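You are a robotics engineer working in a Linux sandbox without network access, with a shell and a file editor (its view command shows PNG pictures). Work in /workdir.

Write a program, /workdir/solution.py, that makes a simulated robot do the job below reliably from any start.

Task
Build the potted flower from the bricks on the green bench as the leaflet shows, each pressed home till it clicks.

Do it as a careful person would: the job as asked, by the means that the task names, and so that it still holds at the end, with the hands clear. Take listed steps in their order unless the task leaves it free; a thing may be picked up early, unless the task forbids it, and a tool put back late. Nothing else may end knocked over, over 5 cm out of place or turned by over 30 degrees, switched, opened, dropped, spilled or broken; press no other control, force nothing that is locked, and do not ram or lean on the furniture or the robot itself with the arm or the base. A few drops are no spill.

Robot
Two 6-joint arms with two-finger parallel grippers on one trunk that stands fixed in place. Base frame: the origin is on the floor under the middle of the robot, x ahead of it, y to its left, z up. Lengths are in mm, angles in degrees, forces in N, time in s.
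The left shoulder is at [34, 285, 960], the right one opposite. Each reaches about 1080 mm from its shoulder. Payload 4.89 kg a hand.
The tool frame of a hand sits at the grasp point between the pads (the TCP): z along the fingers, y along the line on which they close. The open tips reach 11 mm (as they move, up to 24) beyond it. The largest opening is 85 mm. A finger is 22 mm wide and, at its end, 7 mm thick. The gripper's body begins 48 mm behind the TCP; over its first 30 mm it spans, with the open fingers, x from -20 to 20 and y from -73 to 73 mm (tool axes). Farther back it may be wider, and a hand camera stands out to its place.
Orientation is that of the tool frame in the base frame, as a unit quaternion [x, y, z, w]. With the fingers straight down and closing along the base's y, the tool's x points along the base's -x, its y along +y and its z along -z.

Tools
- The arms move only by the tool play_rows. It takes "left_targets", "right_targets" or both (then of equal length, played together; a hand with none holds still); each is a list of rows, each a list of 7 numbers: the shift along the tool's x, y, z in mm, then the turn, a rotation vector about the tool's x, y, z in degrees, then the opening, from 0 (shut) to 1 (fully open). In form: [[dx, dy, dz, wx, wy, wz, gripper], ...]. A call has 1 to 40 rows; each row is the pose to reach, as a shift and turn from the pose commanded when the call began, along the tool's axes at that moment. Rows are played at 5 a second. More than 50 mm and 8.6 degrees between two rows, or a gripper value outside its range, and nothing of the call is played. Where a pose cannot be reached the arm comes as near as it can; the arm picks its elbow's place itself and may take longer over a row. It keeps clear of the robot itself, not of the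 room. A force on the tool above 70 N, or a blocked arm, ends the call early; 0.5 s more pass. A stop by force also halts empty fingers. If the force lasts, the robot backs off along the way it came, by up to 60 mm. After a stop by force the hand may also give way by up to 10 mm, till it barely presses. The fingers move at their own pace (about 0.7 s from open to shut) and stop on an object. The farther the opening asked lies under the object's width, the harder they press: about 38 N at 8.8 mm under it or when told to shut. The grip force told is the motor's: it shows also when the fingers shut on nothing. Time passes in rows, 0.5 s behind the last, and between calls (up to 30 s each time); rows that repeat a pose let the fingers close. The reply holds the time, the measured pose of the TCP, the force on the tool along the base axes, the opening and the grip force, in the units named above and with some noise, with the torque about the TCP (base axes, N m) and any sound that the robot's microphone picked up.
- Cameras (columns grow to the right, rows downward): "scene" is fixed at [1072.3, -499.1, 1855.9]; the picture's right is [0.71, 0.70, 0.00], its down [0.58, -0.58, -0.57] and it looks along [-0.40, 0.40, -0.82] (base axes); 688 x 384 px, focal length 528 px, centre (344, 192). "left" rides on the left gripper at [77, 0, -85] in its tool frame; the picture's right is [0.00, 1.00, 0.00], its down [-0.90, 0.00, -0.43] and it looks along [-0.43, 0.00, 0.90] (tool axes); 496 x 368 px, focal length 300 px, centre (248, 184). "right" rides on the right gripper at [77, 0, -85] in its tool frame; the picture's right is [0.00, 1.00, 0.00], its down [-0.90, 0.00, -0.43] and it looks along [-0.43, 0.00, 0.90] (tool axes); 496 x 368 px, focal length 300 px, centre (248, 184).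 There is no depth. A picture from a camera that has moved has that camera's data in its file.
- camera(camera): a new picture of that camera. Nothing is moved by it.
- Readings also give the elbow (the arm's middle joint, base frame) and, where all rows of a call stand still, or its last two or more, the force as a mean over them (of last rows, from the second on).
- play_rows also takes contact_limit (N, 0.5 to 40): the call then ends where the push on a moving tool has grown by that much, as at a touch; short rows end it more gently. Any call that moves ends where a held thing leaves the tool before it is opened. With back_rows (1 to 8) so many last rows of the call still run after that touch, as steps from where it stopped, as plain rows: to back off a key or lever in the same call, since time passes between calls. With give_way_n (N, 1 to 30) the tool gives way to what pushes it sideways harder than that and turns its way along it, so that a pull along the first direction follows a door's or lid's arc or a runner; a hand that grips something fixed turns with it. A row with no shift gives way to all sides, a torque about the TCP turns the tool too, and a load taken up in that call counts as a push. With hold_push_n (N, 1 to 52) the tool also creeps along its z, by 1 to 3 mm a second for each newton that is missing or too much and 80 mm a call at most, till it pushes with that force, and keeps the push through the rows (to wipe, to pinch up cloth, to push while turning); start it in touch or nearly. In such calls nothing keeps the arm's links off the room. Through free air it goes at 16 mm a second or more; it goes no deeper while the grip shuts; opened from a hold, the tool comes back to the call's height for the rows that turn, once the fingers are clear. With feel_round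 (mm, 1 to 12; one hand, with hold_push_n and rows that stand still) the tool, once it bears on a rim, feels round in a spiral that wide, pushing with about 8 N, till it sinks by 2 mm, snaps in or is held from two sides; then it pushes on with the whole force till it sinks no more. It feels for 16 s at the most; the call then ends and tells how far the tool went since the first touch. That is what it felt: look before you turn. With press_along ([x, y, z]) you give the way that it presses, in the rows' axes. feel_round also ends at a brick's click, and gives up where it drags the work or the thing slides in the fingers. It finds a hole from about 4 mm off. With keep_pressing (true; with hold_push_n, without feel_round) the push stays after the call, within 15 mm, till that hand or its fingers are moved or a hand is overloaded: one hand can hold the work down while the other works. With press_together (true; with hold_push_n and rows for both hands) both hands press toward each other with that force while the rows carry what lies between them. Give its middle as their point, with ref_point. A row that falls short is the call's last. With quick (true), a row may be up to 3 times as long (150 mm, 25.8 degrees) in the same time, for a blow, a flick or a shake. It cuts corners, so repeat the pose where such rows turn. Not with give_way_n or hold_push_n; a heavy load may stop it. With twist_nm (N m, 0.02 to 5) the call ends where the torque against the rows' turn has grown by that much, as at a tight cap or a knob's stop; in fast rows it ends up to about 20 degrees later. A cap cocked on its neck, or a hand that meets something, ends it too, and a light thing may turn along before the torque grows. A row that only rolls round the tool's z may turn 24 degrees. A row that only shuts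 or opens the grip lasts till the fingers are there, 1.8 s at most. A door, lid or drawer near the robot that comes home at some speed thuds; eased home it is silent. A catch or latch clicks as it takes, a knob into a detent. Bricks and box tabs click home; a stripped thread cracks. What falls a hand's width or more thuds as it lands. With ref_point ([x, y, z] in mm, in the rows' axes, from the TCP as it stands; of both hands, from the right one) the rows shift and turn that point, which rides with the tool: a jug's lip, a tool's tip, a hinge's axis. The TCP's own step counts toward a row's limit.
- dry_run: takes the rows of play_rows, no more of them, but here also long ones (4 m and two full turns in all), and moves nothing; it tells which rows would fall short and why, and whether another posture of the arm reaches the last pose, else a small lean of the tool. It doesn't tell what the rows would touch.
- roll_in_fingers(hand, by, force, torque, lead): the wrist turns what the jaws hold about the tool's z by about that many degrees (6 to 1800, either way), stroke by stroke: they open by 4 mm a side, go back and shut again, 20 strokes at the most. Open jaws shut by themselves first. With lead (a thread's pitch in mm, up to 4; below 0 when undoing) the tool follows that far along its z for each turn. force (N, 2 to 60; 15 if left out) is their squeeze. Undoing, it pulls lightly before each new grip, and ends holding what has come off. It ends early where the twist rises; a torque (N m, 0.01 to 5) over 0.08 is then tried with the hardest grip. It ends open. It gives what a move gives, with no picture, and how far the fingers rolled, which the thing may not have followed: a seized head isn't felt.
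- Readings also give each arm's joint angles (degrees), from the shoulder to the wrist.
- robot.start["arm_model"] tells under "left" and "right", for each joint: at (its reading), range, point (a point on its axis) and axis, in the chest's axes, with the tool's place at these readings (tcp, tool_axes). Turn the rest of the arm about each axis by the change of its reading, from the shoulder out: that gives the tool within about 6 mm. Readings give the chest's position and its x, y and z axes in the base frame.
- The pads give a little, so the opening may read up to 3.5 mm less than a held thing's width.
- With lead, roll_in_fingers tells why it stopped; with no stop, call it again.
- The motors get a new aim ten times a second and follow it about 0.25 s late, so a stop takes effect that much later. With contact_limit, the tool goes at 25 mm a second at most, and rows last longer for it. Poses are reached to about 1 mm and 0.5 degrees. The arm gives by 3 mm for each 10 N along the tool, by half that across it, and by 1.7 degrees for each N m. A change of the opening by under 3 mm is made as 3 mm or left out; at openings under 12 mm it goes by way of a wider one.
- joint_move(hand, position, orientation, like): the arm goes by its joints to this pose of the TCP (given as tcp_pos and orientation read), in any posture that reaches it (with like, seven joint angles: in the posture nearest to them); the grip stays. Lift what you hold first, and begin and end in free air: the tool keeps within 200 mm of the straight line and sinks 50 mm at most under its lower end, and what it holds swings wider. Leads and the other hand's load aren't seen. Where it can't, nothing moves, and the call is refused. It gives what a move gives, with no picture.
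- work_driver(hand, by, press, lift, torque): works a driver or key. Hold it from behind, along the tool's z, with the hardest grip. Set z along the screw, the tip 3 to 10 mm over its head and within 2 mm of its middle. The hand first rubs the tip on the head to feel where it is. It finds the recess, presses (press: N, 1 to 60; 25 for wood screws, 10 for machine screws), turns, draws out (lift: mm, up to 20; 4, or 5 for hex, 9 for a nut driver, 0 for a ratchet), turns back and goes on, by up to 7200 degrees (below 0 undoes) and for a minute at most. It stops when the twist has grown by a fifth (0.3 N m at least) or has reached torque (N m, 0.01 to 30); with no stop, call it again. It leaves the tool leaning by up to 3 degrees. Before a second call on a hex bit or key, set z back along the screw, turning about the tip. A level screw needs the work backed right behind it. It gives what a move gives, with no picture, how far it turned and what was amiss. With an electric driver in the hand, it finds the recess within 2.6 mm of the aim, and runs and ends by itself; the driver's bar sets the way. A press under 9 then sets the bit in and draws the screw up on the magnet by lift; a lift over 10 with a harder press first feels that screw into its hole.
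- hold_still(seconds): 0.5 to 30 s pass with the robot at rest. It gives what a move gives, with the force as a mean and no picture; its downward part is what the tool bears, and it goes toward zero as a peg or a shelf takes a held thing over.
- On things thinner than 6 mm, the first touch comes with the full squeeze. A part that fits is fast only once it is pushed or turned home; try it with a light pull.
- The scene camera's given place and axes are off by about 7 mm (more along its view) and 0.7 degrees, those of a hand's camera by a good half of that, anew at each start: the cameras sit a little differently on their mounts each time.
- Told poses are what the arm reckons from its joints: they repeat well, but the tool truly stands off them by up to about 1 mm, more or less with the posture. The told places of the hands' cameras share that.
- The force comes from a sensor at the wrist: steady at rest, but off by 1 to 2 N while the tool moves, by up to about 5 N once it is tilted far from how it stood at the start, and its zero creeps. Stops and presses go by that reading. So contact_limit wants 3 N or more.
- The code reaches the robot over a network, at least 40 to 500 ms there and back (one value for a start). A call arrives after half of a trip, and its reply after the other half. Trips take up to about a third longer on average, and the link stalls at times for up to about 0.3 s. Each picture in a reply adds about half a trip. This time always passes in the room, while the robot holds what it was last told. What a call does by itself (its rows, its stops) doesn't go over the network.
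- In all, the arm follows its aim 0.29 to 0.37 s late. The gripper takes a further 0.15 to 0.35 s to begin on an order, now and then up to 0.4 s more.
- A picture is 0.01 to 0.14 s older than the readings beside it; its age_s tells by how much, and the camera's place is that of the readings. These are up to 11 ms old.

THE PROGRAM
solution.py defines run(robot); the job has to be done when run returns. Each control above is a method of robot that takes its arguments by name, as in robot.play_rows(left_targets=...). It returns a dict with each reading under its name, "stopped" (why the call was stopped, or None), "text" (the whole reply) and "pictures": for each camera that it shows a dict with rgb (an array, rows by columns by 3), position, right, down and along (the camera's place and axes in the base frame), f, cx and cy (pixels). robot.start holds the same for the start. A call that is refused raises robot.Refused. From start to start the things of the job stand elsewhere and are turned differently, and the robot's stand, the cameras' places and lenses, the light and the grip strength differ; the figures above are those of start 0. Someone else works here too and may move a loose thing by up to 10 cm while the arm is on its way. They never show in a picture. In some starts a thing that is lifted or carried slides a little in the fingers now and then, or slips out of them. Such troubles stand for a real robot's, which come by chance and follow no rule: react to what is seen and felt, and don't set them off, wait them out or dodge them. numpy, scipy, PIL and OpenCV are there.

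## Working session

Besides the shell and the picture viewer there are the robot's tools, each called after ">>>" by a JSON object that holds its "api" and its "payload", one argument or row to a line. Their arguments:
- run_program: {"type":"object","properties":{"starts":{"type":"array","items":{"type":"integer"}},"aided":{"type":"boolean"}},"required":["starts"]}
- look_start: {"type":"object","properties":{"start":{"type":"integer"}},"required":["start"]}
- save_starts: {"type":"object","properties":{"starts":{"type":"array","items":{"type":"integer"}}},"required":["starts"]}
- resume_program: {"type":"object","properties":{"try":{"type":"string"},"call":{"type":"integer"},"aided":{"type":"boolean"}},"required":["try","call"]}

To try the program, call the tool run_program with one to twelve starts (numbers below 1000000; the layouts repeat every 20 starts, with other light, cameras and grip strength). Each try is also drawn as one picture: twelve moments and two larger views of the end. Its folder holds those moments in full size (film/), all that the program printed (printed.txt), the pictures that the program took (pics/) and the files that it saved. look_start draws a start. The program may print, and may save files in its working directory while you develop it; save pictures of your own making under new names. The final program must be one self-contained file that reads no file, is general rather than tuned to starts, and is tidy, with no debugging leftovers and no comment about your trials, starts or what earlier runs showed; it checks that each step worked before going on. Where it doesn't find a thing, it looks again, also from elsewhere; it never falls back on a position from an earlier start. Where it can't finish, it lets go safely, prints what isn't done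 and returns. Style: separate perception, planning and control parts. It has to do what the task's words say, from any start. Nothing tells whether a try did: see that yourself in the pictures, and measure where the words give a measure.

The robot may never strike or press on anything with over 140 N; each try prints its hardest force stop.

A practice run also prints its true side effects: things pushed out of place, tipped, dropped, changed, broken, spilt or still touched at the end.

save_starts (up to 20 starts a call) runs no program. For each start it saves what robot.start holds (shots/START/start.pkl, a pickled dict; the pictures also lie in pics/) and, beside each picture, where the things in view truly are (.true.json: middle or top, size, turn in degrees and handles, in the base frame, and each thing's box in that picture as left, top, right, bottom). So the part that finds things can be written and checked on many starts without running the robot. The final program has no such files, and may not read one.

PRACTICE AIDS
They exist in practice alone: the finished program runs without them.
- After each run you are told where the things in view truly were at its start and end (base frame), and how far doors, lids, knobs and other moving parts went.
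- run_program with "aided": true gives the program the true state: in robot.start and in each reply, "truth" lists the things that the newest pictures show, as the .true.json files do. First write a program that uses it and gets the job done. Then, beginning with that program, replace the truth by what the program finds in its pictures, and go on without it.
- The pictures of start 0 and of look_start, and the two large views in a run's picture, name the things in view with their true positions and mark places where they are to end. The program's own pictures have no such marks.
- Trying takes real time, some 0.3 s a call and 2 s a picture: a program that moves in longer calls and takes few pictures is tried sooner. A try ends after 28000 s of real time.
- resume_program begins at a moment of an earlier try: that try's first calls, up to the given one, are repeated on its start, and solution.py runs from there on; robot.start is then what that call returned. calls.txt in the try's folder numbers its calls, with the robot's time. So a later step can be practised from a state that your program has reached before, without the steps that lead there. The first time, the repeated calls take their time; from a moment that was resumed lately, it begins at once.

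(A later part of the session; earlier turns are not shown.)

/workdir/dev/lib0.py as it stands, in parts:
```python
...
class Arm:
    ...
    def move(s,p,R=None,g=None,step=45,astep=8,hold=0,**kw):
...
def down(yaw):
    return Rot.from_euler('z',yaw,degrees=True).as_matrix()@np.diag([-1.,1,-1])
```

>>> {"api": "run_program", "payload": {
  "starts": [0]
}}

```text
start 0: the program ran to its end; ended at 34 s after 27 calls; force stops 0; side effects: brick flower is still touched; picture: runs/002_start0/film.png
truly, at the start (base frame, mm): blue base plate middle [598.0, -29.0, 745.0], turned 171.0 degrees; orange two-by-four brick middle [569.0, 161.0, 752.0], turned -108.0 degrees; orange two-by-four brick middle [248.0, 155.0, 752.0], turned -85.0 degrees; orange two-by-four brick middle [636.0, 95.0, 752.0], turned 97.0 degrees; orange two-by-four brick middle [468.0, -115.0, 752.0], turned 131.0 degrees; black two-by-four building plate middle [650.0, -147.0, 745.0], turned 79.0 degrees; green two-by-two brick middle [358.0, -36.0, 752.0], turned 169.0 degrees; green two-by-six building plate middle [320.0, 111.0, 745.0], turned 61.0 degrees; green two-by-two brick middle [485.0, 57.0, 752.0], turned -179.0 degrees; red two-by-four brick middle [739.0, -33.0, 752.0], turned -75.0 degrees; yellow two-by-two brick middle [464.0, 0.0, 752.0], turned -8.0 degrees; red two-by-two brick middle [404.0, 107.0, 752.0], turned 178.0 degrees; red two-by-two brick middle [773.0, 81.0, 752.0], turned -105.0 degrees; red two-by-four brick middle [707.0, 124.0, 752.0], turned 77.0 degrees; white two-by-two building tile middle [783.0, -138.0, 743.0], turned -135.0 degrees; brick leaflet middle [529.0, 321.0, 873.0], turned 0.0 degrees
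truly, at the end (base frame, mm): blue base plate middle [598.0, -29.0, 745.0], turned 171.0 degrees; orange two-by-four brick middle [569.0, 161.0, 752.0], turned -108.0 degrees; orange two-by-four brick middle [248.0, 155.0, 752.0], turned -85.0 degrees; orange two-by-four brick middle [636.0, 95.0, 752.0], turned 97.0 degrees; orange two-by-four brick middle [468.0, -115.0, 752.0], turned 131.0 degrees; black two-by-four building plate middle [614.0, -164.0, 745.0], turned 85.0 degrees; green two-by-two brick middle [358.0, -36.0, 752.0], turned 169.0 degrees; green two-by-six building plate middle [320.0, 111.0, 745.0], turned 61.0 degrees; green two-by-two brick middle [485.0, 57.0, 752.0], turned -179.0 degrees; red two-by-four brick middle [739.0, -33.0, 752.0], turned -75.0 degrees; yellow two-by-two brick middle [464.0, 0.0, 752.0], turned -8.0 degrees; red two-by-two brick middle [404.0, 107.0, 752.0], turned 178.0 degrees; red two-by-two brick middle [773.0, 81.0, 752.0], turned -105.0 degrees; red two-by-four brick middle [707.0, 124.0, 752.0], turned 77.0 degrees; white two-by-two building tile middle [783.0, -138.0, 743.0], turned -135.0 degrees; brick leaflet middle [529.0, 321.0, 873.0], turned 0.0 degrees
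9]
right joints allow a turn about the tool's z of: [0.0, -350.0]
the right forearm leant on something, up to 46 N
chest position: [-0.3, 0.0, 960.0]
chest axes: [[1.0, 0.0, 0.0002], [0.0, 1.0, 0.0], [-0.0002, 0.0, 1.0]]
hardest press of base, trunk or arm so far: 83 N
stops so far: 6
stopped in row 2 (right hand): the arm was blocked (forearm on something outside); the commanded pose is now the measured one
[574.         191.46349592 797.67226705] time_s: 31.2
left_tcp_pos: [349.8, 449.7, 1200.1]
left_orientation: [0.0, 1.0, 0.0, 0.0]
left_contact_force: [-0.4, 0.1, 0.3]
left_torque: [-0.01, -0.04, -0.01]
left_width: 85.1
left_grip_force: 0.2
left_joint angles: [-33.2, -30.5, 0.0, 103.3, 72.8, 90.0, -33.3]
left_elbow: [-117.0, 296.1, 1325.9]
right_tcp_pos: [591.5, 228.7, 920.9]
right_orientation: [0.483, 0.522, 0.517, -0.476]
right_contact_force: [-1.2, 2.1, -1.1]
right_torque: [0.19, 0.0, -0.18]
right_width: 85.1
right_grip_force: 0.0
right_joint angles: [25.9, 68.1, 0.0, 70.7, 227.2, 26.0, 174.1]
right_elbow: [411.9, -241.9, 1119.0]
right joints allow a turn about the tool's z of: [0.0, -350.0]
the right forearm leant on something, up to 69 N
chest position: [-0.1, 0.0, 960.0]
chest axes: [[1.0, 0.0, 0.0], [0.0, 1.0, 0.0], [0.0, 0.0, 1.0]]
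hardest press of base, trunk or arm so far: 83 N
stops so far: 7
stopped in row 2 (right hand): the arm was blocked (forearm on something outside); the commanded pose is now the measured one
[669.         191.46349592 797.67226705] time_s: 32.9
left_tcp_pos: [349.8, 449.7, 1200.1]
left_orientation: [0.0, 1.0, 0.0, 0.0]
left_contact_force: [-0.4, -1.0, 0.1]
left_torque: [0.14, -0.06, 0.0]
left_width: 85.1
left_grip_force: 0.1
left_joint angles: [-33.2, -30.5, 0.0, 103.3, 72.8, 90.0, -33.3]
left_elbow: [-117.0, 296.1, 1325.9]
right_tcp_pos: [604.3, 223.4, 903.4]
right_orientation: [0.487, 0.52, 0.513, -0.479]
right_contact_force: [-1.2, 2.1, -0.6]
right_torque: [0.11, 0.0, -0.17]
right_width: 85.1
right_grip_force: 0.1
right_joint angles: [25.0, 70.5, 0.0, 68.3, 226.8, 25.2, 174.3]
right_elbow: [419.9, -244.1, 1102.1]
right joints allow a turn about the tool's z of: [0.0, -350.0]
the right forearm leant on something, up to 26 N
chest position: [-0.2, 0.0, 960.0]
chest axes: [[1.0, 0.0, 0.0001], [0.0, 1.0, 0.0], [-0.0001, 0.0, 1.0]]
hardest press of base, trunk or arm so far: 83 N
stops so far: 8
stopped in row 3 (right hand): the arm was blocked (forearm on something outside); the commanded pose is now the measured one
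```

```bash
cd /workdir; ls runs/002_start0 runs/002_start0/*/ | head -80; cat runs/002_start0/calls.txt; head -60 runs/002_start0/printed.txt
```

```text
runs/002_start0:
calls.txt
film
film.png
pics
printed.txt
solution.py

runs/002_start0/film/:
00_0s.png
01_7s.png
02_7s.png
03_12s.png
04_12s.png
05_17s.png
06_17s.png
07_23s.png
08_23s.png
09_29s.png
10_29s.png
11_34s.png

runs/002_start0/pics/:
000_left.json
000_left.png
000_right.json
000_right.png
000_scene.json
000_scene.png
004_right.json
004_right.png
006_right.json
006_right.png
009_right.json
009_right.png
011_right.json
011_right.png
013_right.json
013_right.png
016_right.json
016_right.png
018_right.json
018_right.png
021_right.json
021_right.png
023_right.json
023_right.png
025_right.json
025_right.png
028_right.json
028_right.png
030_right.json
030_right.png
032_right.json
032_right.png
1 2.4 s play_rows
2 7.1 s play_rows
3 7.4 s camera
4 10.0 s play_rows
5 10.3 s camera
6 12.4 s play_rows
7 12.7 s camera
8 14.8 s play_rows
9 15.1 s camera
10 17.2 s play_rows
11 17.5 s camera
12 19.1 s play_rows
13 19.4 s camera
14 21.0 s play_rows
15 21.3 s camera
16 23.5 s play_rows
17 23.8 s camera
18 25.3 s play_rows
19 25.6 s camera
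20 27.0 s play_rows
21 27.3 s camera
22 28.7 s play_rows
23 29.0 s camera
24 31.2 s play_rows
25 31.5 s camera
26 32.9 s play_rows
27 33.2 s camera
['stopped', 'text', 'time_s', 'left_tcp_pos', 'left_orientation', 'left_contact_force', 'left_torque', 'left_width', 'left_grip_force', 'left_joint angles', 'left_elbow', 'right_tcp_pos', 'right_orientation', 'right_contact_force', 'right_torque', 'right_width', 'right_grip_force', 'right_joint angles', 'right_elbow', 'chest position', 'chest axes', 'pictures', 'arm_model'] ['Refused', 'start']
time_s: 2.4
left_tcp_pos: [349.4, 449.4, 1200.4]
left_orientation: [0.001, 1.0, -0.002, 0.003]
left_contact_force: [0.2, -0.3, 0.5]
left_torque: [0.07, 0.04, 0.01]
left_width: 85.1
left_grip_force: 0.0
left_joint angles: [-33.5, -30.7, 0.0, 103.4, 72.8, 89.7, -33.5]
left_elbow: [-117.1, 294.0, 1325.1]
right_tcp_pos: [599.5, -283.7, 1021.0]
right_orientation: [0.0, 1.0, 0.0, 0.0]
right_contact_force: [-0.5, 0.2, 0.0]
right_torque: [-0.04, -0.07, 0.01]
right_width: 85.1
right_grip_force: 0.0
right_joint angles: [0.2, 8.9, 0.0, 98.4, 107.3, 90.0, 0.2]
right_elbow: [126.1, -412.8, 1380.1]
left joints allow a turn about the tool's z of: [140.0, -200.0]
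chest position: [-0.2, 0.0, 960.0]
chest axes: [[1.0, 0.0001, 0.0001], [-0.0001, 1.0, 0.0], [-0.0001, 0.0, 1.0]]
dict_keys(['stopped', 'text', 'time_s', 'left_tcp_pos', 'left_orientation', 'left_contact_force', 'left_torque', 'left_width', 'left_grip_force', 'left_joint angles', 'left_elbow', 'right_tcp_pos', 'right_orientation', 'right_contact_force', 'right_torque', 'right_width', 'right_grip_force', 'right_joint angles', 'right_elbow', "left joints allow a turn about the tool's z of", 'chest position', 'chest axes', 'pictures']) []
[529.          71.97349592 926.31226705] time_s: 7.1
left_tcp_pos: [349.7, 449.8, 1200.2]
left_orientation: [0.0, 1.0, 0.0, 0.0]
left_contact_force: [-0.2, -0.9, 0.1]
left_mean force: [-0.19, -0.77, 0.44]
left_torque: [0.13, -0.01, 0.02]
left_width: 85.1
left_grip_force: 0.0
left_joint angles: [-33.2, -30.5, 0.0, 103.3, 72.8, 90.0, -33.3]
left_elbow: [-117.0, 295.9, 1325.9]
right_tcp_pos: [529.3, 72.3, 926.4]
right_orientation: [0.508, 0.507, 0.493, -0.492]
right_contact_force: [-1.6, 1.7, -1.0]
right_mean force: [-1.84, 1.62, -0.02]
right_torque: [0.19, 0.0, -0.24]
right_width: 85.1
right_grip_force: 0.1
right_joint angles: [13.5, 56.1, 0.0, 101.5, 240.6, 13.7, 173.1]
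right_elbow: [401.9, -331.1, 1196.9]
right joints allow a turn about the tool's z of: [0.0, -350.0]
chest position: [-0.1, 0.0, 960.0]
chest axes: [[1.0, 0.0, 0.0], [0.0, 1.0, 0.0], [0.0, 0.0, 1.0]]
[389.         255.30349592 922.27226705] time_s: 10.0
left_tcp_pos: [349.5, 449.8, 1200.0]
left_orientation: [0.0, 1.0, 0.0, 0.0]
left_contact_force: [0.3, -0.6, 0.5]
left_mean force: [0.68, -0.52, 0.22]
left_torque: [0.1, 0.05, 0.0]
left_width: 85.1
left_grip_force: 0.0
left_joint angles: [-33.3, -30.5, 0.0, 103.3, 72.8, 90.0, -33.3]
left_elbow: [-117.0, 295.9, 1325.9]
right_tcp_pos: [388.8, 255.2, 922.4]
right_orientation: [0.507, 0.516, 0.493, -0.483]
right_contact_force: [-0.5, 1.8, -0.7]
right_mean force: [-0.78, 2.47, -0.6]
right_torque: [0.12, 0.0, -0.09]
right_width: 85.1
```

View /workdir/runs/002_start0/film.png

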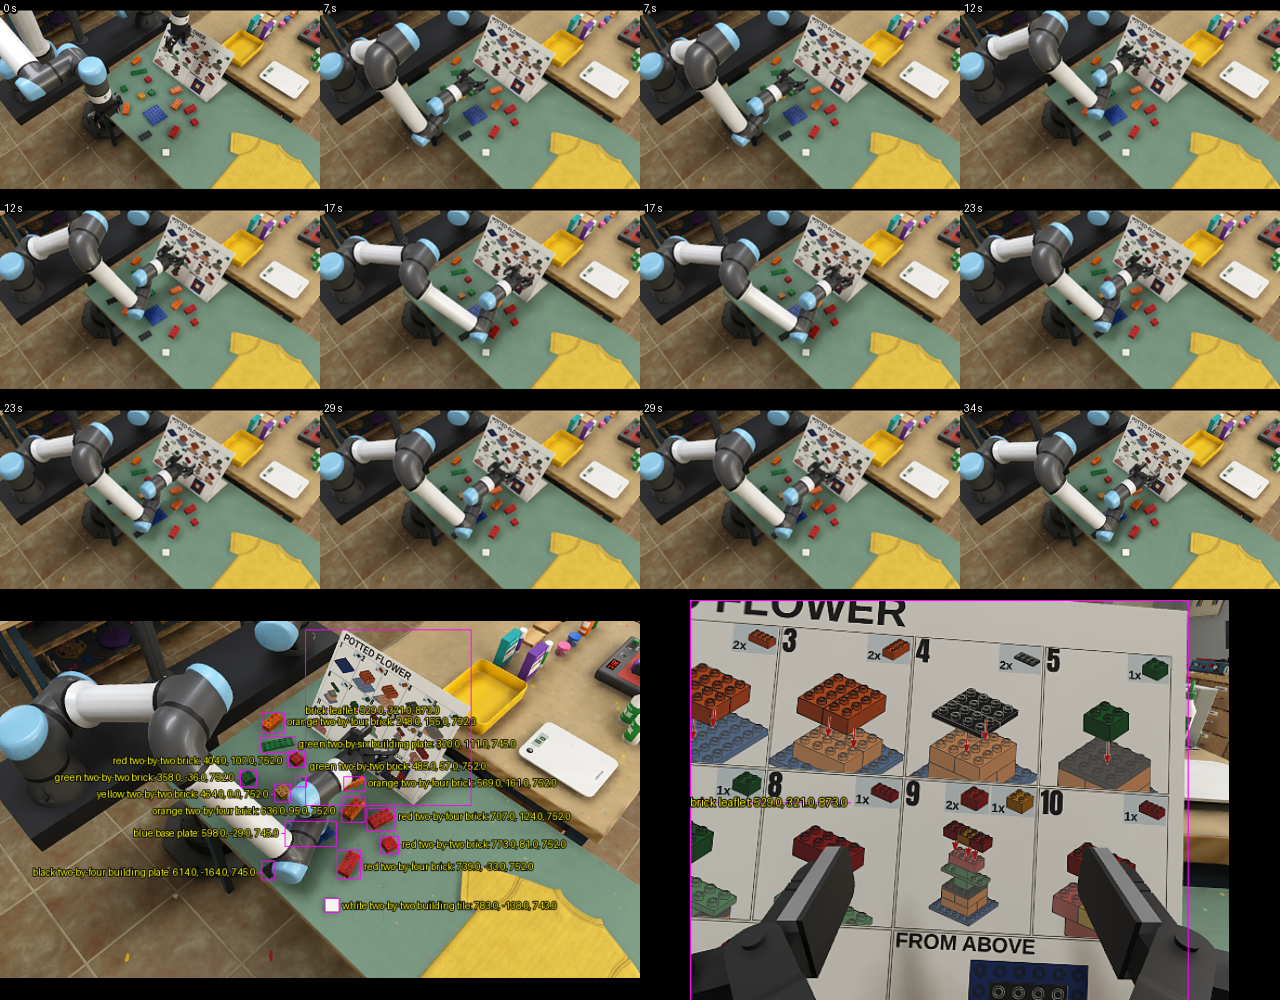

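```bash
cd /workdir; python3 -c "
import cv2,numpy as np,glob
fs=sorted(glob.glob('runs/002_start0/pics/0*_right.png'))[1:]
ims=[cv2.imread(f) for f in fs]
cv2.imwrite('/tmp/a.png',cv2.resize(ims[0],None,fx=2.5,fy=2.5,interpolation=cv2.INTER_CUBIC))
L=ims[1:13]
cv2.imwrite('/tmp/b.png',np.vstack([np.hstack(L[i:i+4]) for i in range(0,12,4)]))
"
```

```text
(no output)
```

View /tmp/a.png

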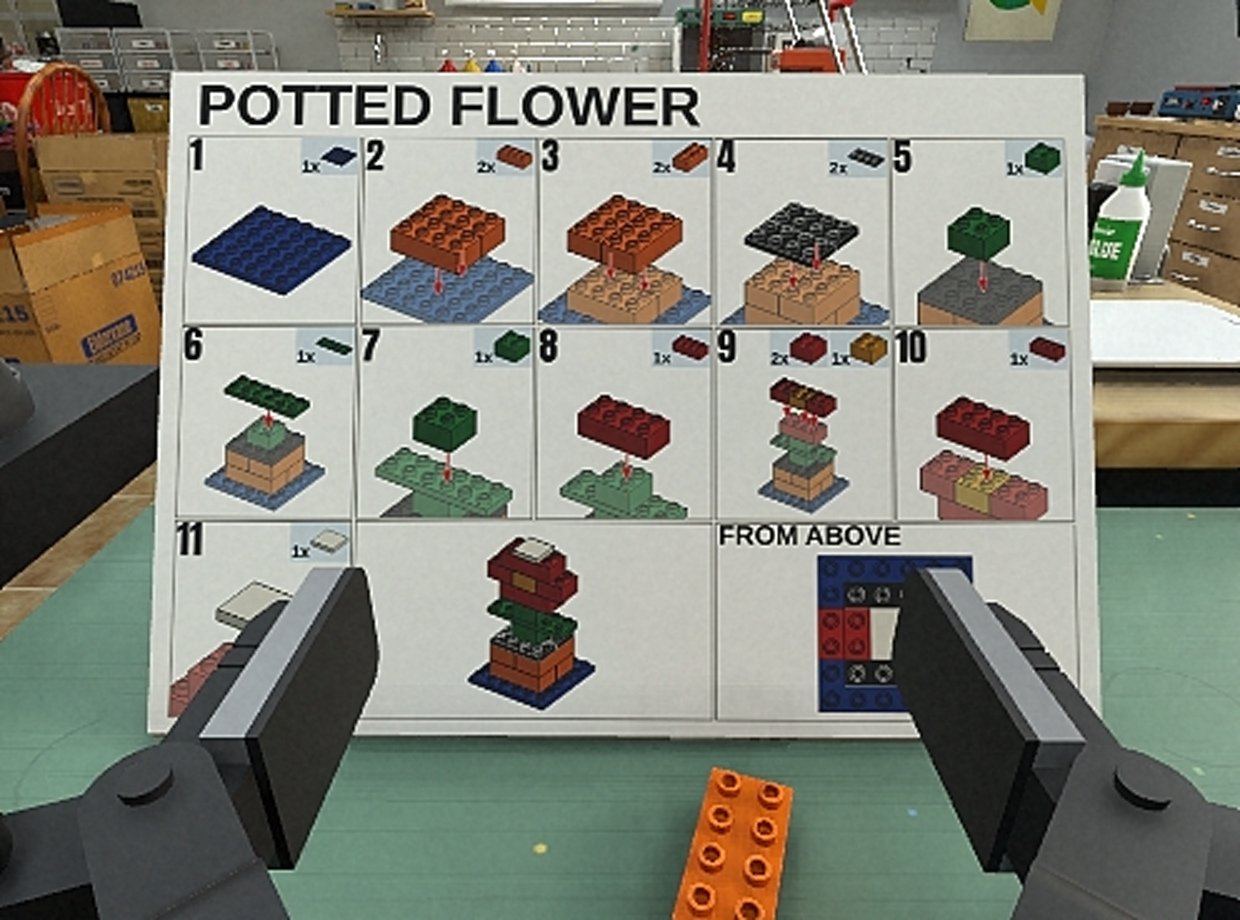

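View /tmp/b.png

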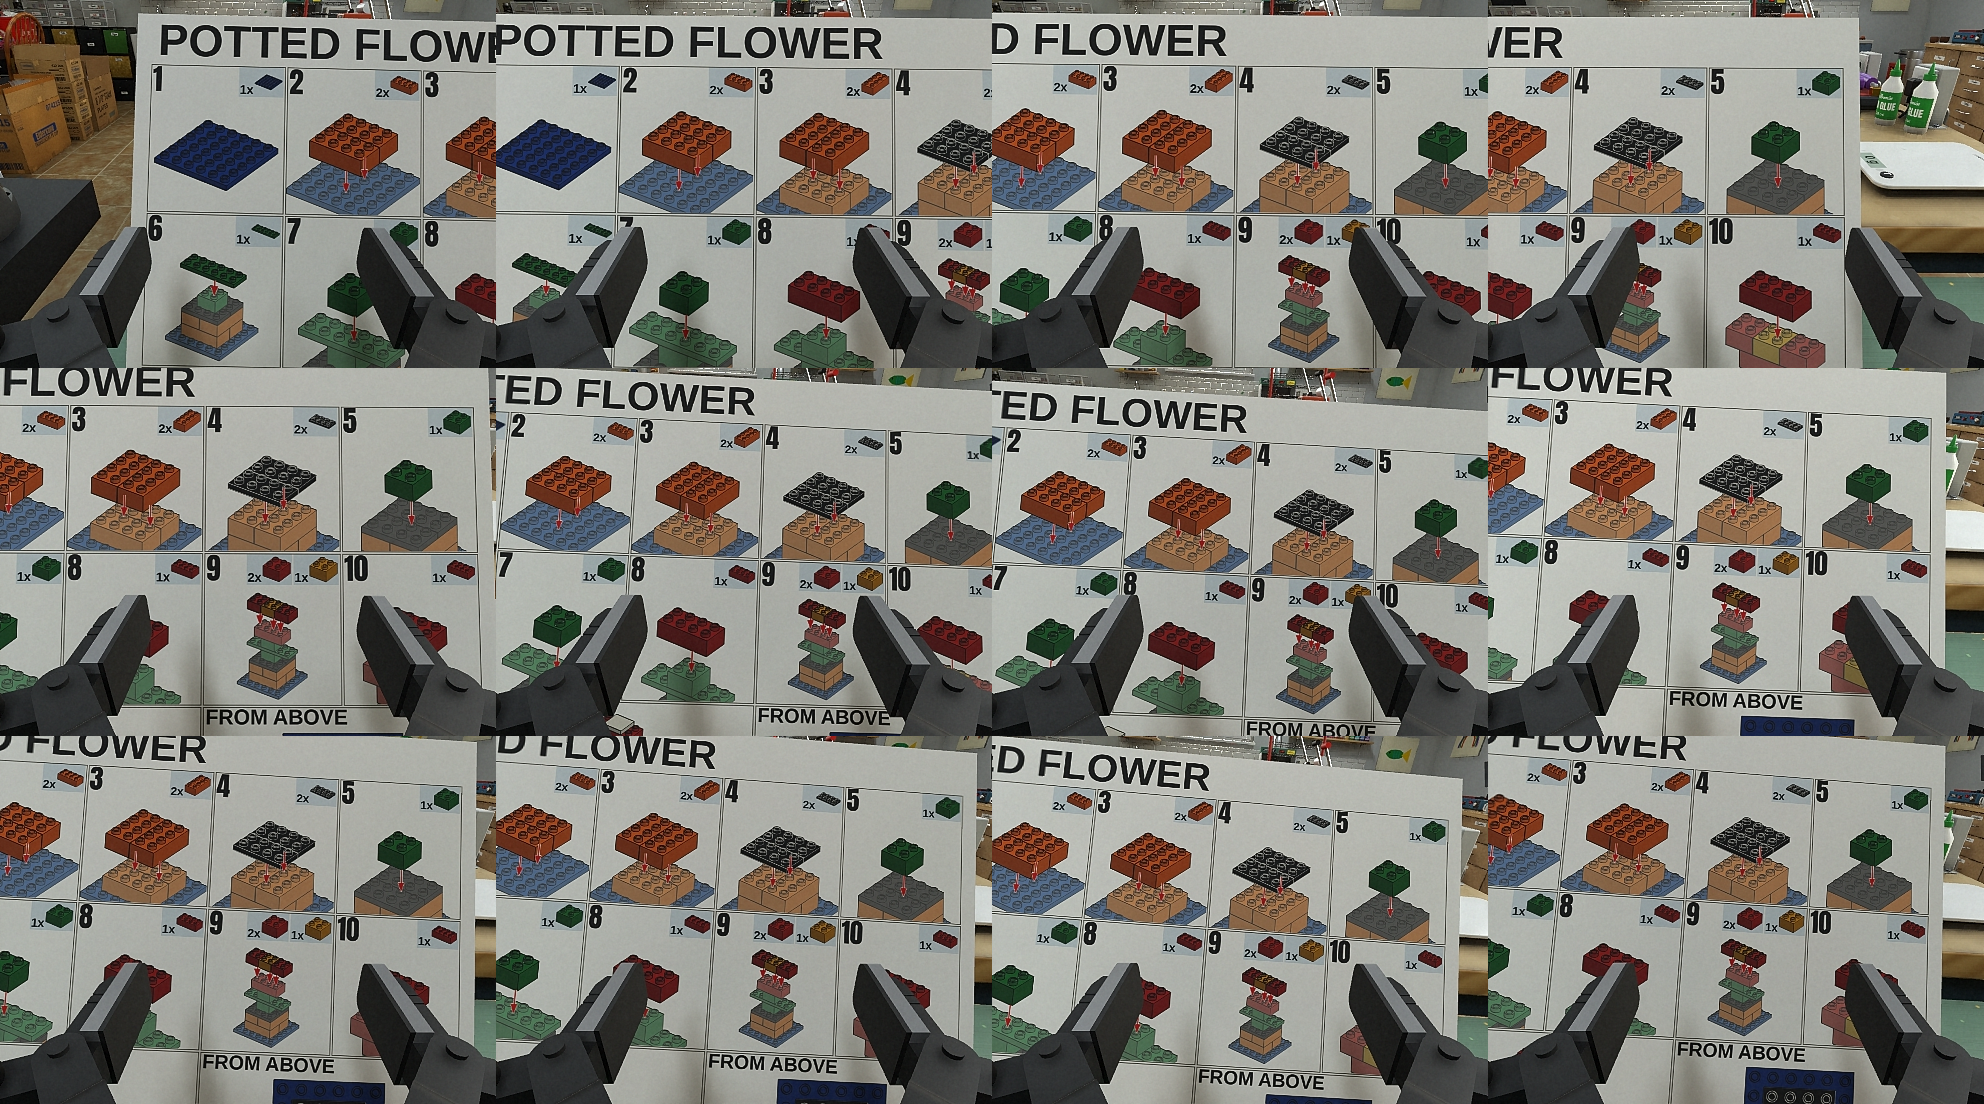

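```bash
cd /workdir; python3 -c "
import cv2,numpy as np,glob
fs=sorted(glob.glob('runs/002_start0/pics/0*_right.png'))[1:]
ims=[cv2.imread(f) for f in fs]
def c(i,x0,y0,x1,y1): 
    a=cv2.resize(ims[i][y0:y1,x0:x1],(640,640),interpolation=cv2.INTER_CUBIC)
    return (255*(a/255.)**0.7).astype(np.uint8)
L=[c(2,118,65,268,215),c(2,255,65,405,215),c(3,235,65,385,215),c(1,135,215,285,365),c(2,255,215,405,365),c(3,235,215,385,365)]
cv2.imwrite('/tmp/b.png',np.vstack([np.hstack(L[i:i+3]) for i in range(0,6,3)]))
"
```

```text
(no output)
```

View /tmp/b.png

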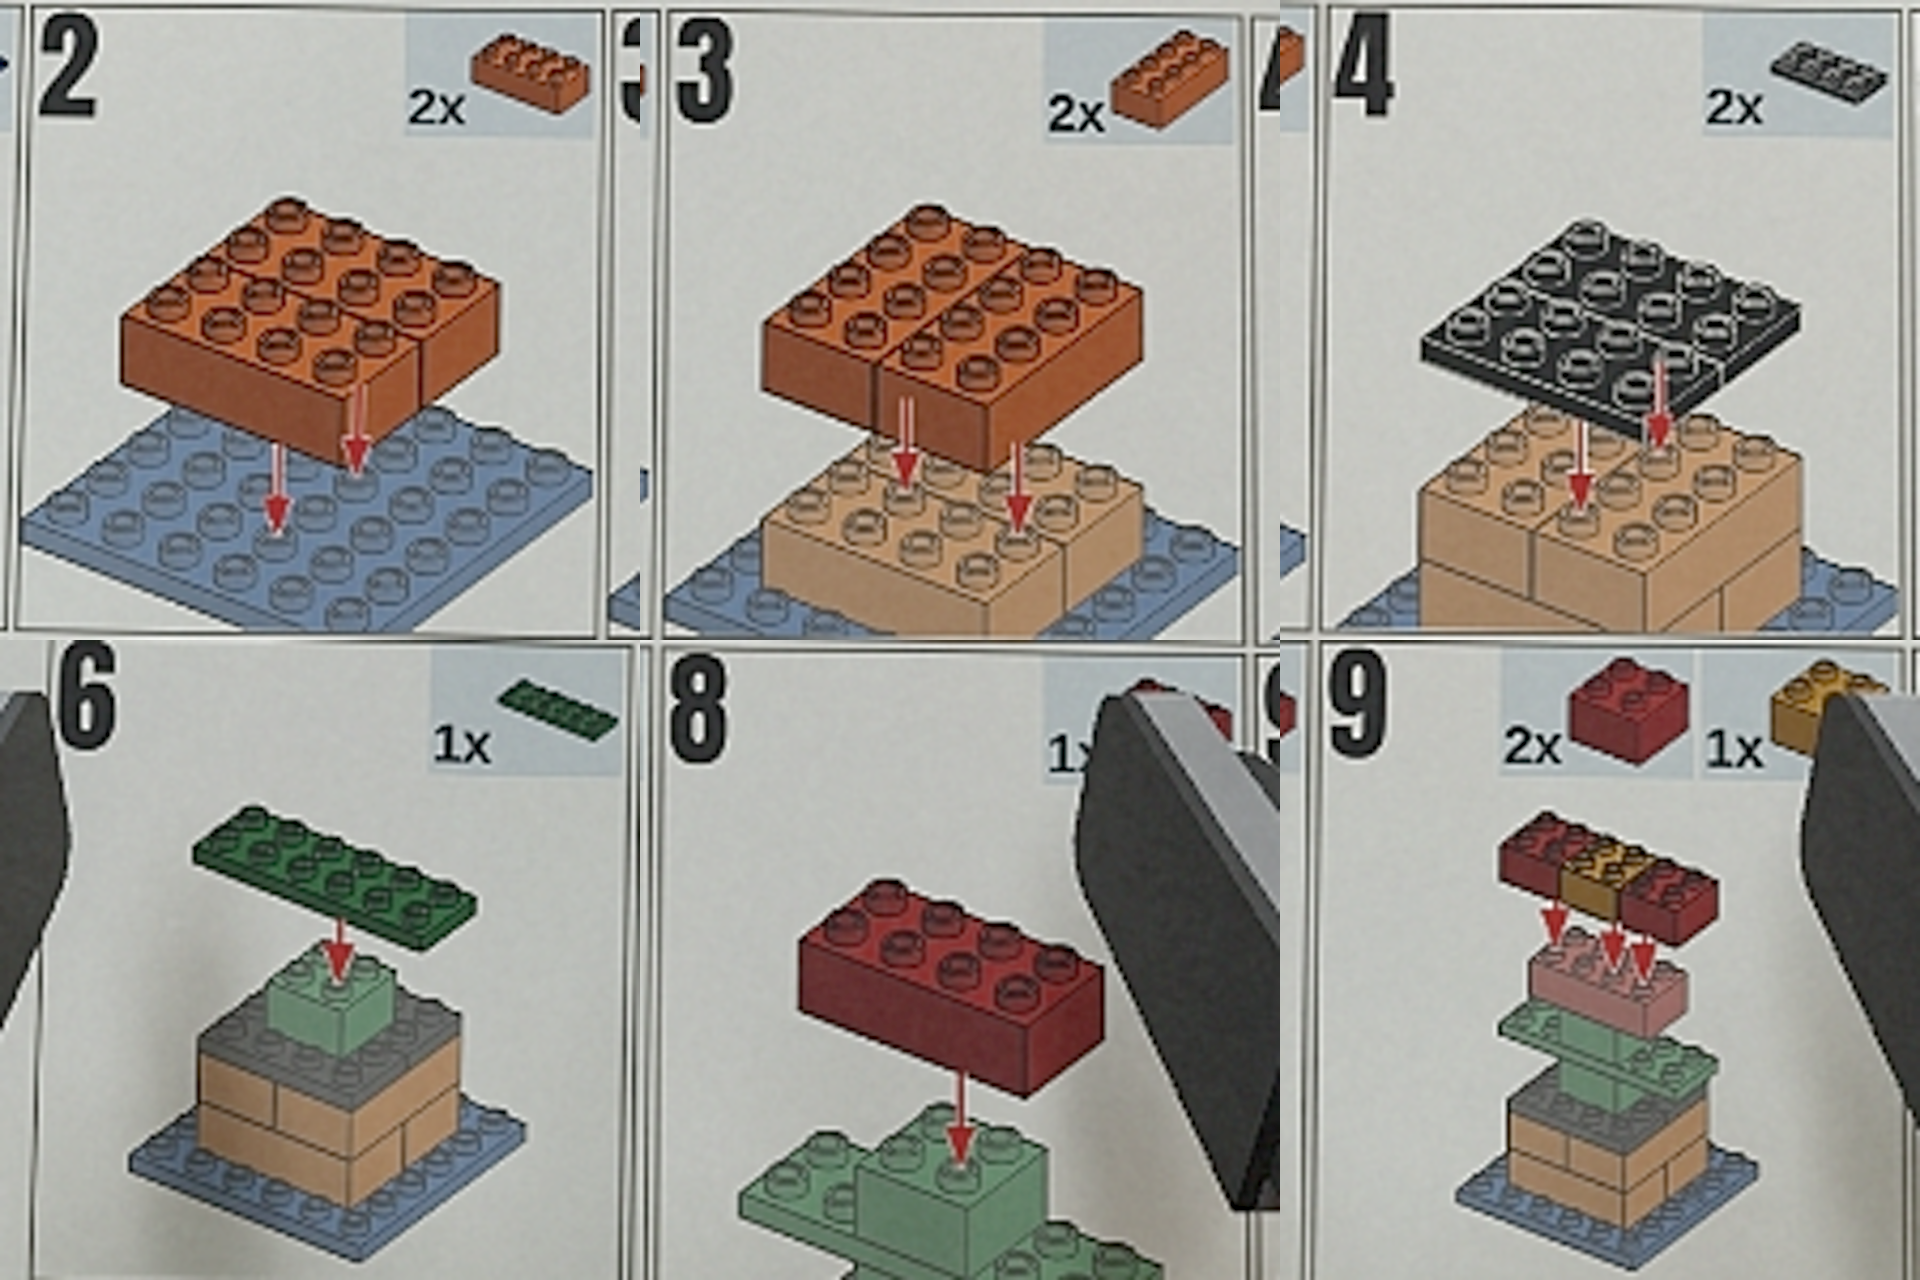

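```bash
cd /workdir; cat > dev/layouts.py <<'EOF'
import json,numpy as np,pickle
def things(s):
    out=[]
    for c in ('scene','left','right'):
        for x in json.load(open(f'/workdir/shots/{s}/pics/000_{c}.true.json'))['things']:
            if not any(y['name']==x['name'] and y['centre']==x['centre'] for y in out): out.append(x)
    return out
def corners(t):
    a=np.radians(t['yaw']);R=np.array([[np.cos(a),-np.sin(a)],[np.sin(a),np.cos(a)]])
    return np.array(t['centre'][:2])+(np.array([[1,1],[-1,1],[-1,-1],[1,-1]])*np.array(t['size'][:2])/2)@R.T
def gap(a,b):
    A,B=corners(a),corners(b); best=1e9
    for P,Q in((A,B),(B,A)):
        for p in P:
            for i in range(4):
                u,v=Q[i],Q[(i+1)%4];t=np.clip((p-u)@(v-u)/((v-u)@(v-u)),0,1);best=min(best,np.linalg.norm(p-u-t*(v-u)))
    return best
if __name__=='__main__':
  for s in range(20):
    T=things(s);B=[t for t in T if 'leaf' not in t['name']];Lf=[t for t in T if 'leaf' in t['name']]
    P=np.array([t['centre'][:2] for t in B])
    dr=np.linalg.norm(P-[60,-420],axis=1);dl=np.linalg.norm(P-[60,420],axis=1)
    g=min(gap(a,b) for i,a in enumerate(B) for b in B[:i]); gb=min(gap(B[0],b) for b in B[1:])
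    print(s,len(B),'x',P[:,0].min(),P[:,0].max(),'y',P[:,1].min(),P[:,1].max(),'R',int(dr[0]),np.sort(dr)[[0,-3,-2,-1]].astype(int),'L',int(dl[0]),int(dl.min()),int(dl.max()),'worst',int(np.minimum(dr,dl).max()),'gap %.0f %.0f'%(g,gb),[(l['centre'],l['yaw'],round(min(gap(l,b) for b in B)),round(gap(l,B[0]))) for l in Lf],B[0]['foot_top_z'])
EOF
python3 dev/layouts.py
```

```text
0 15 x 248.0 783.0 y -147.0 161.0 R 665 [486 781 845 871] L 700 324 913 worst 789 gap 25 29 [([529.0, 321.0, 873.0], 0.0, 28, 199)] [740.0, 751.0]
1 16 x 341.0 949.0 y -54.0 256.0 R 673 [ 532  989 1026 1101] L 705 402 908 worst 908 gap 16 20 [] [740.0, 751.0]
2 16 x 421.0 1050.0 y -55.0 242.0 R 753 [ 528 1061 1068 1098] L 662 489 1090 worst 1061 gap 27 29 [] [740.0, 751.0]
3 16 x 235.0 883.0 y -151.0 157.0 R 565 [374 808 824 956] L 612 406 928 worst 895 gap 23 43 [] [740.0, 751.0]
4 16 x 269.0 880.0 y -181.0 186.0 R 662 [350 913 934 985] L 559 478 914 worst 913 gap 26 40 [] [740.0, 751.0]
5 16 x 408.0 1003.0 y -99.0 207.0 R 668 [ 557  947 1016 1059] L 776 444 1031 worst 1008 gap 32 50 [] [740.0, 751.0]
6 16 x 401.0 1019.0 y -216.0 112.0 R 731 [472 949 989 998] L 824 552 1129 worst 989 gap 17 32 [] [740.0, 751.0]
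7 16 x 296.0 959.0 y -164.0 147.0 R 615 [435 803 949 997] L 736 390 1046 worst 949 gap 22 30 [] [740.0, 751.0]
8 15 x 270.0 933.0 y -150.0 95.0 R 529 [410 781 903 956] L 729 386 982 worst 956 gap 21 27 [([582.0, 183.0, 873.0], -13.0, 3, 192)] [740.0, 751.0]
9 16 x 292.0 887.0 y -107.0 200.0 R 592 [ 478  889  902 1010] L 601 356 925 worst 889 gap 24 30 [] [740.0, 751.0]
10 16 x 441.0 1006.0 y -129.0 170.0 R 779 [ 524  984 1036 1037] L 623 471 1089 worst 1033 gap 22 22 [] [740.0, 751.0]
11 16 x 369.0 901.0 y -768.0 -97.0 R 490 [317 738 787 862] L 988 692 1381 worst 862 gap 23 29 [] [740.0, 751.0]
12 16 x 319.0 889.0 y -156.0 171.0 R 640 [ 469  910  939 1018] L 577 443 971 worst 881 gap 17 49 [] [740.0, 751.0]
13 16 x 433.0 1030.0 y -205.0 148.0 R 805 [ 505  989 1002 1062] L 855 461 1132 worst 1002 gap 22 36 [] [740.0, 751.0]
14 16 x 316.0 889.0 y -206.0 81.0 R 607 [359 811 887 960] L 713 434 988 worst 891 gap 26 52 [] [740.0, 751.0]
15 16 x 318.0 968.0 y -208.0 105.0 R 665 [398 901 923 953] L 709 495 1061 worst 953 gap 18 47 [] [740.0, 751.0]
16 16 x 297.0 938.0 y -141.0 218.0 R 689 [378 905 940 950] L 763 331 1012 worst 940 gap 27 38 [] [740.0, 751.0]
17 16 x 339.0 936.0 y -208.0 120.0 R 654 [380 775 874 923] L 768 460 1032 worst 923 gap 22 40 [] [740.0, 751.0]
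18 16 x 355.0 995.0 y -191.0 114.0 R 727 [ 410  900  930 1001] L 764 483 1051 worst 1001 gap 19 40 [] [740.0, 751.0]
19 16 x 356.0 927.0 y -48.0 319.0 R 837 [ 490  944  962 1139] L 712 408 909 worst 900 gap 24 24 [] [740.0, 751.0]
```

```bash
cd /workdir; cat > dev/far.py <<'EOF'
from layouts import *
for s in range(20):
    T=things(s);B=[t for t in T if 'leaf' not in t['name']]
    for t in B:
        P=np.array(t['centre'][:2]);dr=np.linalg.norm(P-[60,-420]);dl=np.linalg.norm(P-[60,420])
        if dr>990: print(s,t['name'],t['centre'],t['yaw'],'R %.0f L %.0f'%(dr,dl), 'relyaw R %.0f'%((t['yaw']-np.degrees(np.arctan2(P[1]+420,P[0]-60))+90)%180-90))
# reach vs tilt
from scipy.optimize import minimize
for th in (0,10,20,30,35,40,45,50,55,60,70):
    best=0
    for ph in np.radians(np.arange(-30,31,1)):
        t=np.radians(th); tz=np.array([np.sin(t)*np.cos(ph),np.sin(t)*np.sin(ph),-np.cos(t)])
        d5=np.cross(tz,[0,1,0]);d5/=np.linalg.norm(d5)
        if d5[0]<0:d5=-d5
        off=242*tz+100*d5+[0,136,0]
        wz=750-off[2]-960
        r=np.sqrt(816**2-wz**2)
        d=np.hypot(r+off[0],off[1])
        if d>best:best=d;b=(np.degrees(ph),wz+960)
    print(th,round(best),np.round(b))
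EOF
cd dev; python3 far.py
```

```text
1 red two-by-two brick [874.0, 206.0, 752.0] 27.0 R 1027 L 842 relyaw R -11
1 red two-by-four brick [949.0, 231.0, 752.0] 49.0 R 1102 L 909 relyaw R 13
2 orange two-by-four brick [953.0, 219.0, 752.0] 71.0 R 1098 L 915 relyaw R 35
2 green two-by-two brick [974.0, 134.0, 752.0] 12.0 R 1069 L 958 relyaw R -19
2 red two-by-four brick [1050.0, -38.0, 752.0] -159.0 R 1061 L 1091 relyaw R -0
2 white two-by-two building tile [908.0, 128.0, 743.0] -86.0 R 1010 L 897 relyaw R 61
5 red two-by-four brick [918.0, 125.0, 752.0] 102.0 R 1016 L 907 relyaw R 70
5 white two-by-two building tile [1003.0, 63.0, 743.0] 138.0 R 1059 L 1008 relyaw R -69
6 green two-by-two brick [923.0, 83.0, 752.0] -147.0 R 999 L 926 relyaw R 3
7 red two-by-two brick [917.0, 90.0, 752.0] 69.0 R 997 L 918 relyaw R 38
9 red two-by-four brick [887.0, 160.0, 752.0] -52.0 R 1010 L 867 relyaw R -87
10 orange two-by-four brick [913.0, 170.0, 752.0] -178.0 R 1037 L 889 relyaw R -33
10 green two-by-two brick [1006.0, 4.0, 752.0] 148.0 R 1037 L 1033 relyaw R -56
12 orange two-by-four brick [889.0, 171.0, 752.0] -100.0 R 1018 L 866 relyaw R 45
13 black two-by-four building plate [1030.0, -165.0, 745.0] -161.0 R 1003 L 1133 relyaw R 4
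13 red two-by-four brick [975.0, 120.0, 752.0] 178.0 R 1062 L 963 relyaw R -33
18 orange two-by-four brick [995.0, -62.0, 752.0] 111.0 R 1001 L 1052 relyaw R -90
19 orange two-by-four brick [927.0, 319.0, 752.0] -163.0 R 1139 L 873 relyaw R -23
0 925 [-30. 992.]
10 967 [  9. 971.]
20 1003 [ 10. 944.]
30 1033 [ 11. 910.]
35 1045 [ 11. 892.]
40 1054 [ 12. 872.]
45 1062 [ 12. 851.]
50 1066 [ 12. 830.]
55 1069 [ 12. 807.]
60 1068 [ 12. 785.]
70 1059 [ 12. 739.]
```

>>> {"api": "look_start", "payload": {
  "start": 19
}}

```text
time_s: 0.0
left_tcp_pos: [653.0, 367.9, 1025.0]
left_orientation: [0.0, 1.0, 0.0, 0.0]
left_contact_force: [0.0, 0.0, 0.0]
left_torque: [0.0, 0.0, 0.0]
left_width: 85.2
left_grip_force: 0.1
left_joint angles: [-8.0, 13.9, 0.0, 91.7, 105.6, 90.0, -8.0]
left_elbow: [162.0, 427.1, 1372.9]
right_tcp_pos: [550.4, -107.0, 1036.1]
right_orientation: [0.0, 1.0, 0.0, 0.0]
right_contact_force: [0.0, 0.0, 0.0]
right_torque: [0.0, 0.0, 0.0]
right_width: 85.2
right_grip_force: 0.1
right_joint angles: [19.3, 11.8, 0.0, 92.7, 104.5, 90.0, 19.3]
right_elbow: [140.0, -385.0, 1376.0]
chest position: [-0.1, 0.0, 960.1]
chest axes: [[1.0, 0.0, 0.0], [0.0, 1.0, 0.0], [0.0, 0.0, 1.0]]
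pictures: runs/003_start19/pics/000_scene.png, runs/003_start19/pics/000_right.png, runs/003_start19/pics/000_left.png
```

View /workdir/runs/003_start19/pics/000_scene.png

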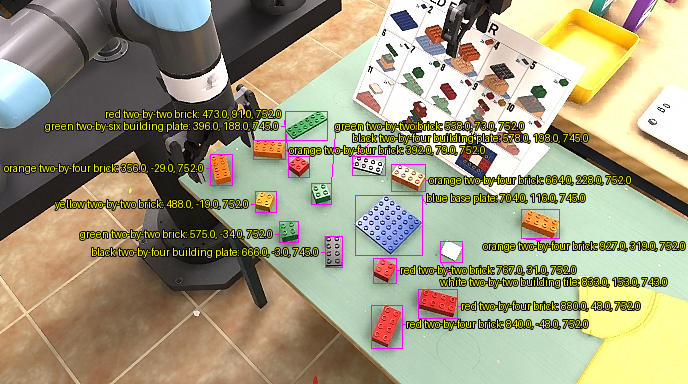

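```bash
cd /workdir; cat > dev/leaf_dev.py <<'EOF'
import cv2,numpy as np,pickle,json
from scipy.optimize import least_squares
from layouts import *
T=cv2.imread('/workdir/runs/002_start0/pics/004_right.png');cam=json.load(open('/workdir/runs/002_start0/pics/004_right.json'))
q=np.array([[172,72],[1084,74],[1102,738],[148,735]])/2.5
def ray(c,u):
    return np.array(c['along'])+np.array(c['right'])*(u[0]-c['cx'])/c['f']+np.array(c['down'])*(u[1]-c['cy'])/c['f']
def proj(c,P):
    d=P-np.array(c['position']);z=d@np.array(c['along'])
    return np.c_[d@np.array(c['right'])/z*c['f']+c['cx'],d@np.array(c['down'])/z*c['f']+c['cy']]
def model(p):
    x,y,a,t,h=p
    u=np.array([np.cos(a),np.sin(a),0]);v=np.array([-np.sin(a)*np.sin(t),np.cos(a)*np.sin(t),np.cos(t)])
    o=np.array([x,y,741])
    return np.array([o-210*u+h*v,o+210*u+h*v,o+210*u,o-210*u])
r=least_squares(lambda p:(proj(cam,model(p))-q).ravel(),[529,225,0,.45,297]);print(r.x,r.fun)
t0,h0=r.x[3:]
H=cv2.getPerspectiveTransform(q.astype('f4'),np.array([[0,0],[420,0],[420,297],[0,297]],'f4'))
flat=cv2.warpPerspective(T,H,(420,297));g0=cv2.cvtColor(flat,cv2.COLOR_BGR2GRAY)
sift=cv2.SIFT_create(contrastThreshold=0.02)
out={}
ims=[]
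for s in range(20):
    c=pickle.load(open(f'/workdir/shots/{s}/start.pkl','rb'))['pictures']['scene']
    g=cv2.cvtColor(c['rgb'],cv2.COLOR_RGB2GRAY)
    small=cv2.resize(cv2.GaussianBlur(g0,(0,0),2),(70,50),interpolation=cv2.INTER_AREA).astype('f4')
    uu,vv=np.meshgrid((np.arange(70)+.5)/70,(np.arange(50)+.5)/50)
    gb=cv2.GaussianBlur(g,(0,0),1).astype('f4')
    def score(p):
        M=model([*p,t0,h0]);P=M[0]+uu.reshape(-1,1)*(M[1]-M[0])+vv.reshape(-1,1)*(M[3]-M[0]);w=proj(c,P).astype('f4')
        a=cv2.remap(gb,w[:,0].reshape(50,70),w[:,1].reshape(50,70),1)
        return np.corrcoef(a.ravel(),small.ravel())[0,1]
    best=max(((score([x,y,np.radians(a)]),x,y,a) for a in range(-45,20,5) for x in range(400,860,14) for y in range(-260,450,12)),key=lambda v:v[0] if v[0]==v[0] else -1) if s==11 else max(((score([x,y,np.radians(a)]),x,y,a) for a in range(-20,21,5) for x in range(420,800,14) for y in range(40,420,12)),key=lambda v:v[0] if v[0]==v[0] else -1)
    from scipy.optimize import minimize
    m=minimize(lambda p:-score([p[0],p[1],np.radians(p[2])]),best[1:],method='Nelder-Mead',options=dict(initial_simplex=np.array(best[1:])+np.vstack([[0,0,0],np.diag([6,6,3])])))
    print(s,np.round(m.x,1),round(-m.fun,2),flush=True);out[s]=list(m.x)
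json.dump(out,open('/workdir/dev/leaf.json','w'))
EOF
cd dev; time python3 leaf_dev.py 2>&1 | grep -v -i warn
```

```text
[ 5.31564516e+02  2.31242577e+02 -4.86106536e-03  5.06641261e-01
  3.04040858e+02] [-0.21084524  0.08890512 -0.20599557 -0.08993443 -2.50578092  2.09379324
  2.91269764  1.73828078]
0 [507.7 221.5  -0.6] 0.53
1 [ 6.559e+02  3.159e+02 -1.000e-01] 0.81
2 [746.8 315.7  -2. ] 0.87
3 [544.7 211.9  -0.7] 0.63
4 [480.2 178.6  -5.3] 0.81
5 [605.2 256.2  -2.6] 0.66
6 [6.683e+02 1.642e+02 5.000e-01] 0.63
7 [586.3 172.3  -1.5] 0.49
8 [574.  111.8 -13.2] 0.72
9 [6.077e+02 2.737e+02 4.000e-01] 0.82
10 [6.892e+02 2.393e+02 4.000e-01] 0.86
  c /= stddev[:, None]
  c /= stddev[None, :]
11 [ 624.4 -184.1  -46.8] 0.16
12 [ 6.021e+02  2.232e+02 -4.000e-01] 0.55
13 [691.5 172.2   3. ] 0.79
14 [614.8 164.2   0. ] 0.73
15 [ 5.952e+02  1.679e+02 -3.000e-01] 0.67
16 [633.4 224.9   1.5] 0.8
17 [583.6 193.2  -2. ] 0.67
18 [612.  172.6   1.4] 0.46
19 [629.2 322.2   0.8] 0.6
real	0m33.795s
user	0m33.740s
sys	0m0.127s
```

```bash
cd /workdir; cat dev/lib0.py > solution.py; cat >> solution.py <<'EOF'
def short(r,tag=''):
    print(tag,'t',r['time_s'],'p',r['right_tcp_pos'],'q',r['right_orientation'],'F',r['right_contact_force'],r.get('right_mean force'),'T',r['right_torque'],'w',r['right_width'],r['right_grip_force'],'stop',r['stopped'],{k:v for k,v in r.items() if not k.startswith(('left','right_','chest','right joints')) and k not in('text','pictures','truth','time_s','stopped')})
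def run(robot):
    A=Arm(robot,'right')
    T=robot.start['truth']; print(type(T), str(T)[:600])
    # tip reach against the bare bench
    A.move([560,-140,900],down(0))
    for w in (85,64,32,0):
        A.move([560,-140,772],g=w/85,hold=4); short(A.last,f'w{w}')
        r=A.move([560,-140,745],step=1,contact_limit=4); short(r,'touch')
        r=robot.hold_still(seconds=0.6); short(r,'held')
        if w==85: print(r['text'])
    A.move([560,-140,900],g=1)
    for yaw in (0,-90,90):
      for h in (900,830):
        R=down(yaw); A.move(np.array([598,-29,h])+R@[-10,0,0],R,hold=2); r=robot.camera(camera='right'); short(r)
    print(str(r['truth'])[:1000])
    # orange brick
    R=down(-83); A.move([636,95,830],down(-83+0),g=50/85,hold=2);robot.camera(camera='right')
    A.move([636,95,770],step=20,hold=2); short(A.last);robot.camera(camera='right')
    A.move([636,95,770],g=0,hold=4); short(A.last);robot.camera(camera='right')
    A.move([636,95,830],hold=2); short(A.last);robot.camera(camera='right')
    a=np.radians(171-180); c=np.array([598,-29])+16*np.array([-np.sin(a),np.cos(a)])
    A.move([*c,830],down(-9),hold=2); short(A.last);robot.camera(camera='right')
    A.move([*c,790],hold=2); short(A.last);robot.camera(camera='right')
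    for z in np.arange(784,766,-1.0):
        r=A.move([*c,z],hold=2); short(r,z)
        if r['right_contact_force'][2]>45 or r['stopped']: break
    print(r['text'])
    robot.camera(camera='right')
    A.move([*c,777],g=50/85,hold=4); short(A.last)
    A.move([*c,850],hold=2); r=robot.camera(camera='right'); print(r['truth'])
EOF
```

```text
(no output)
```

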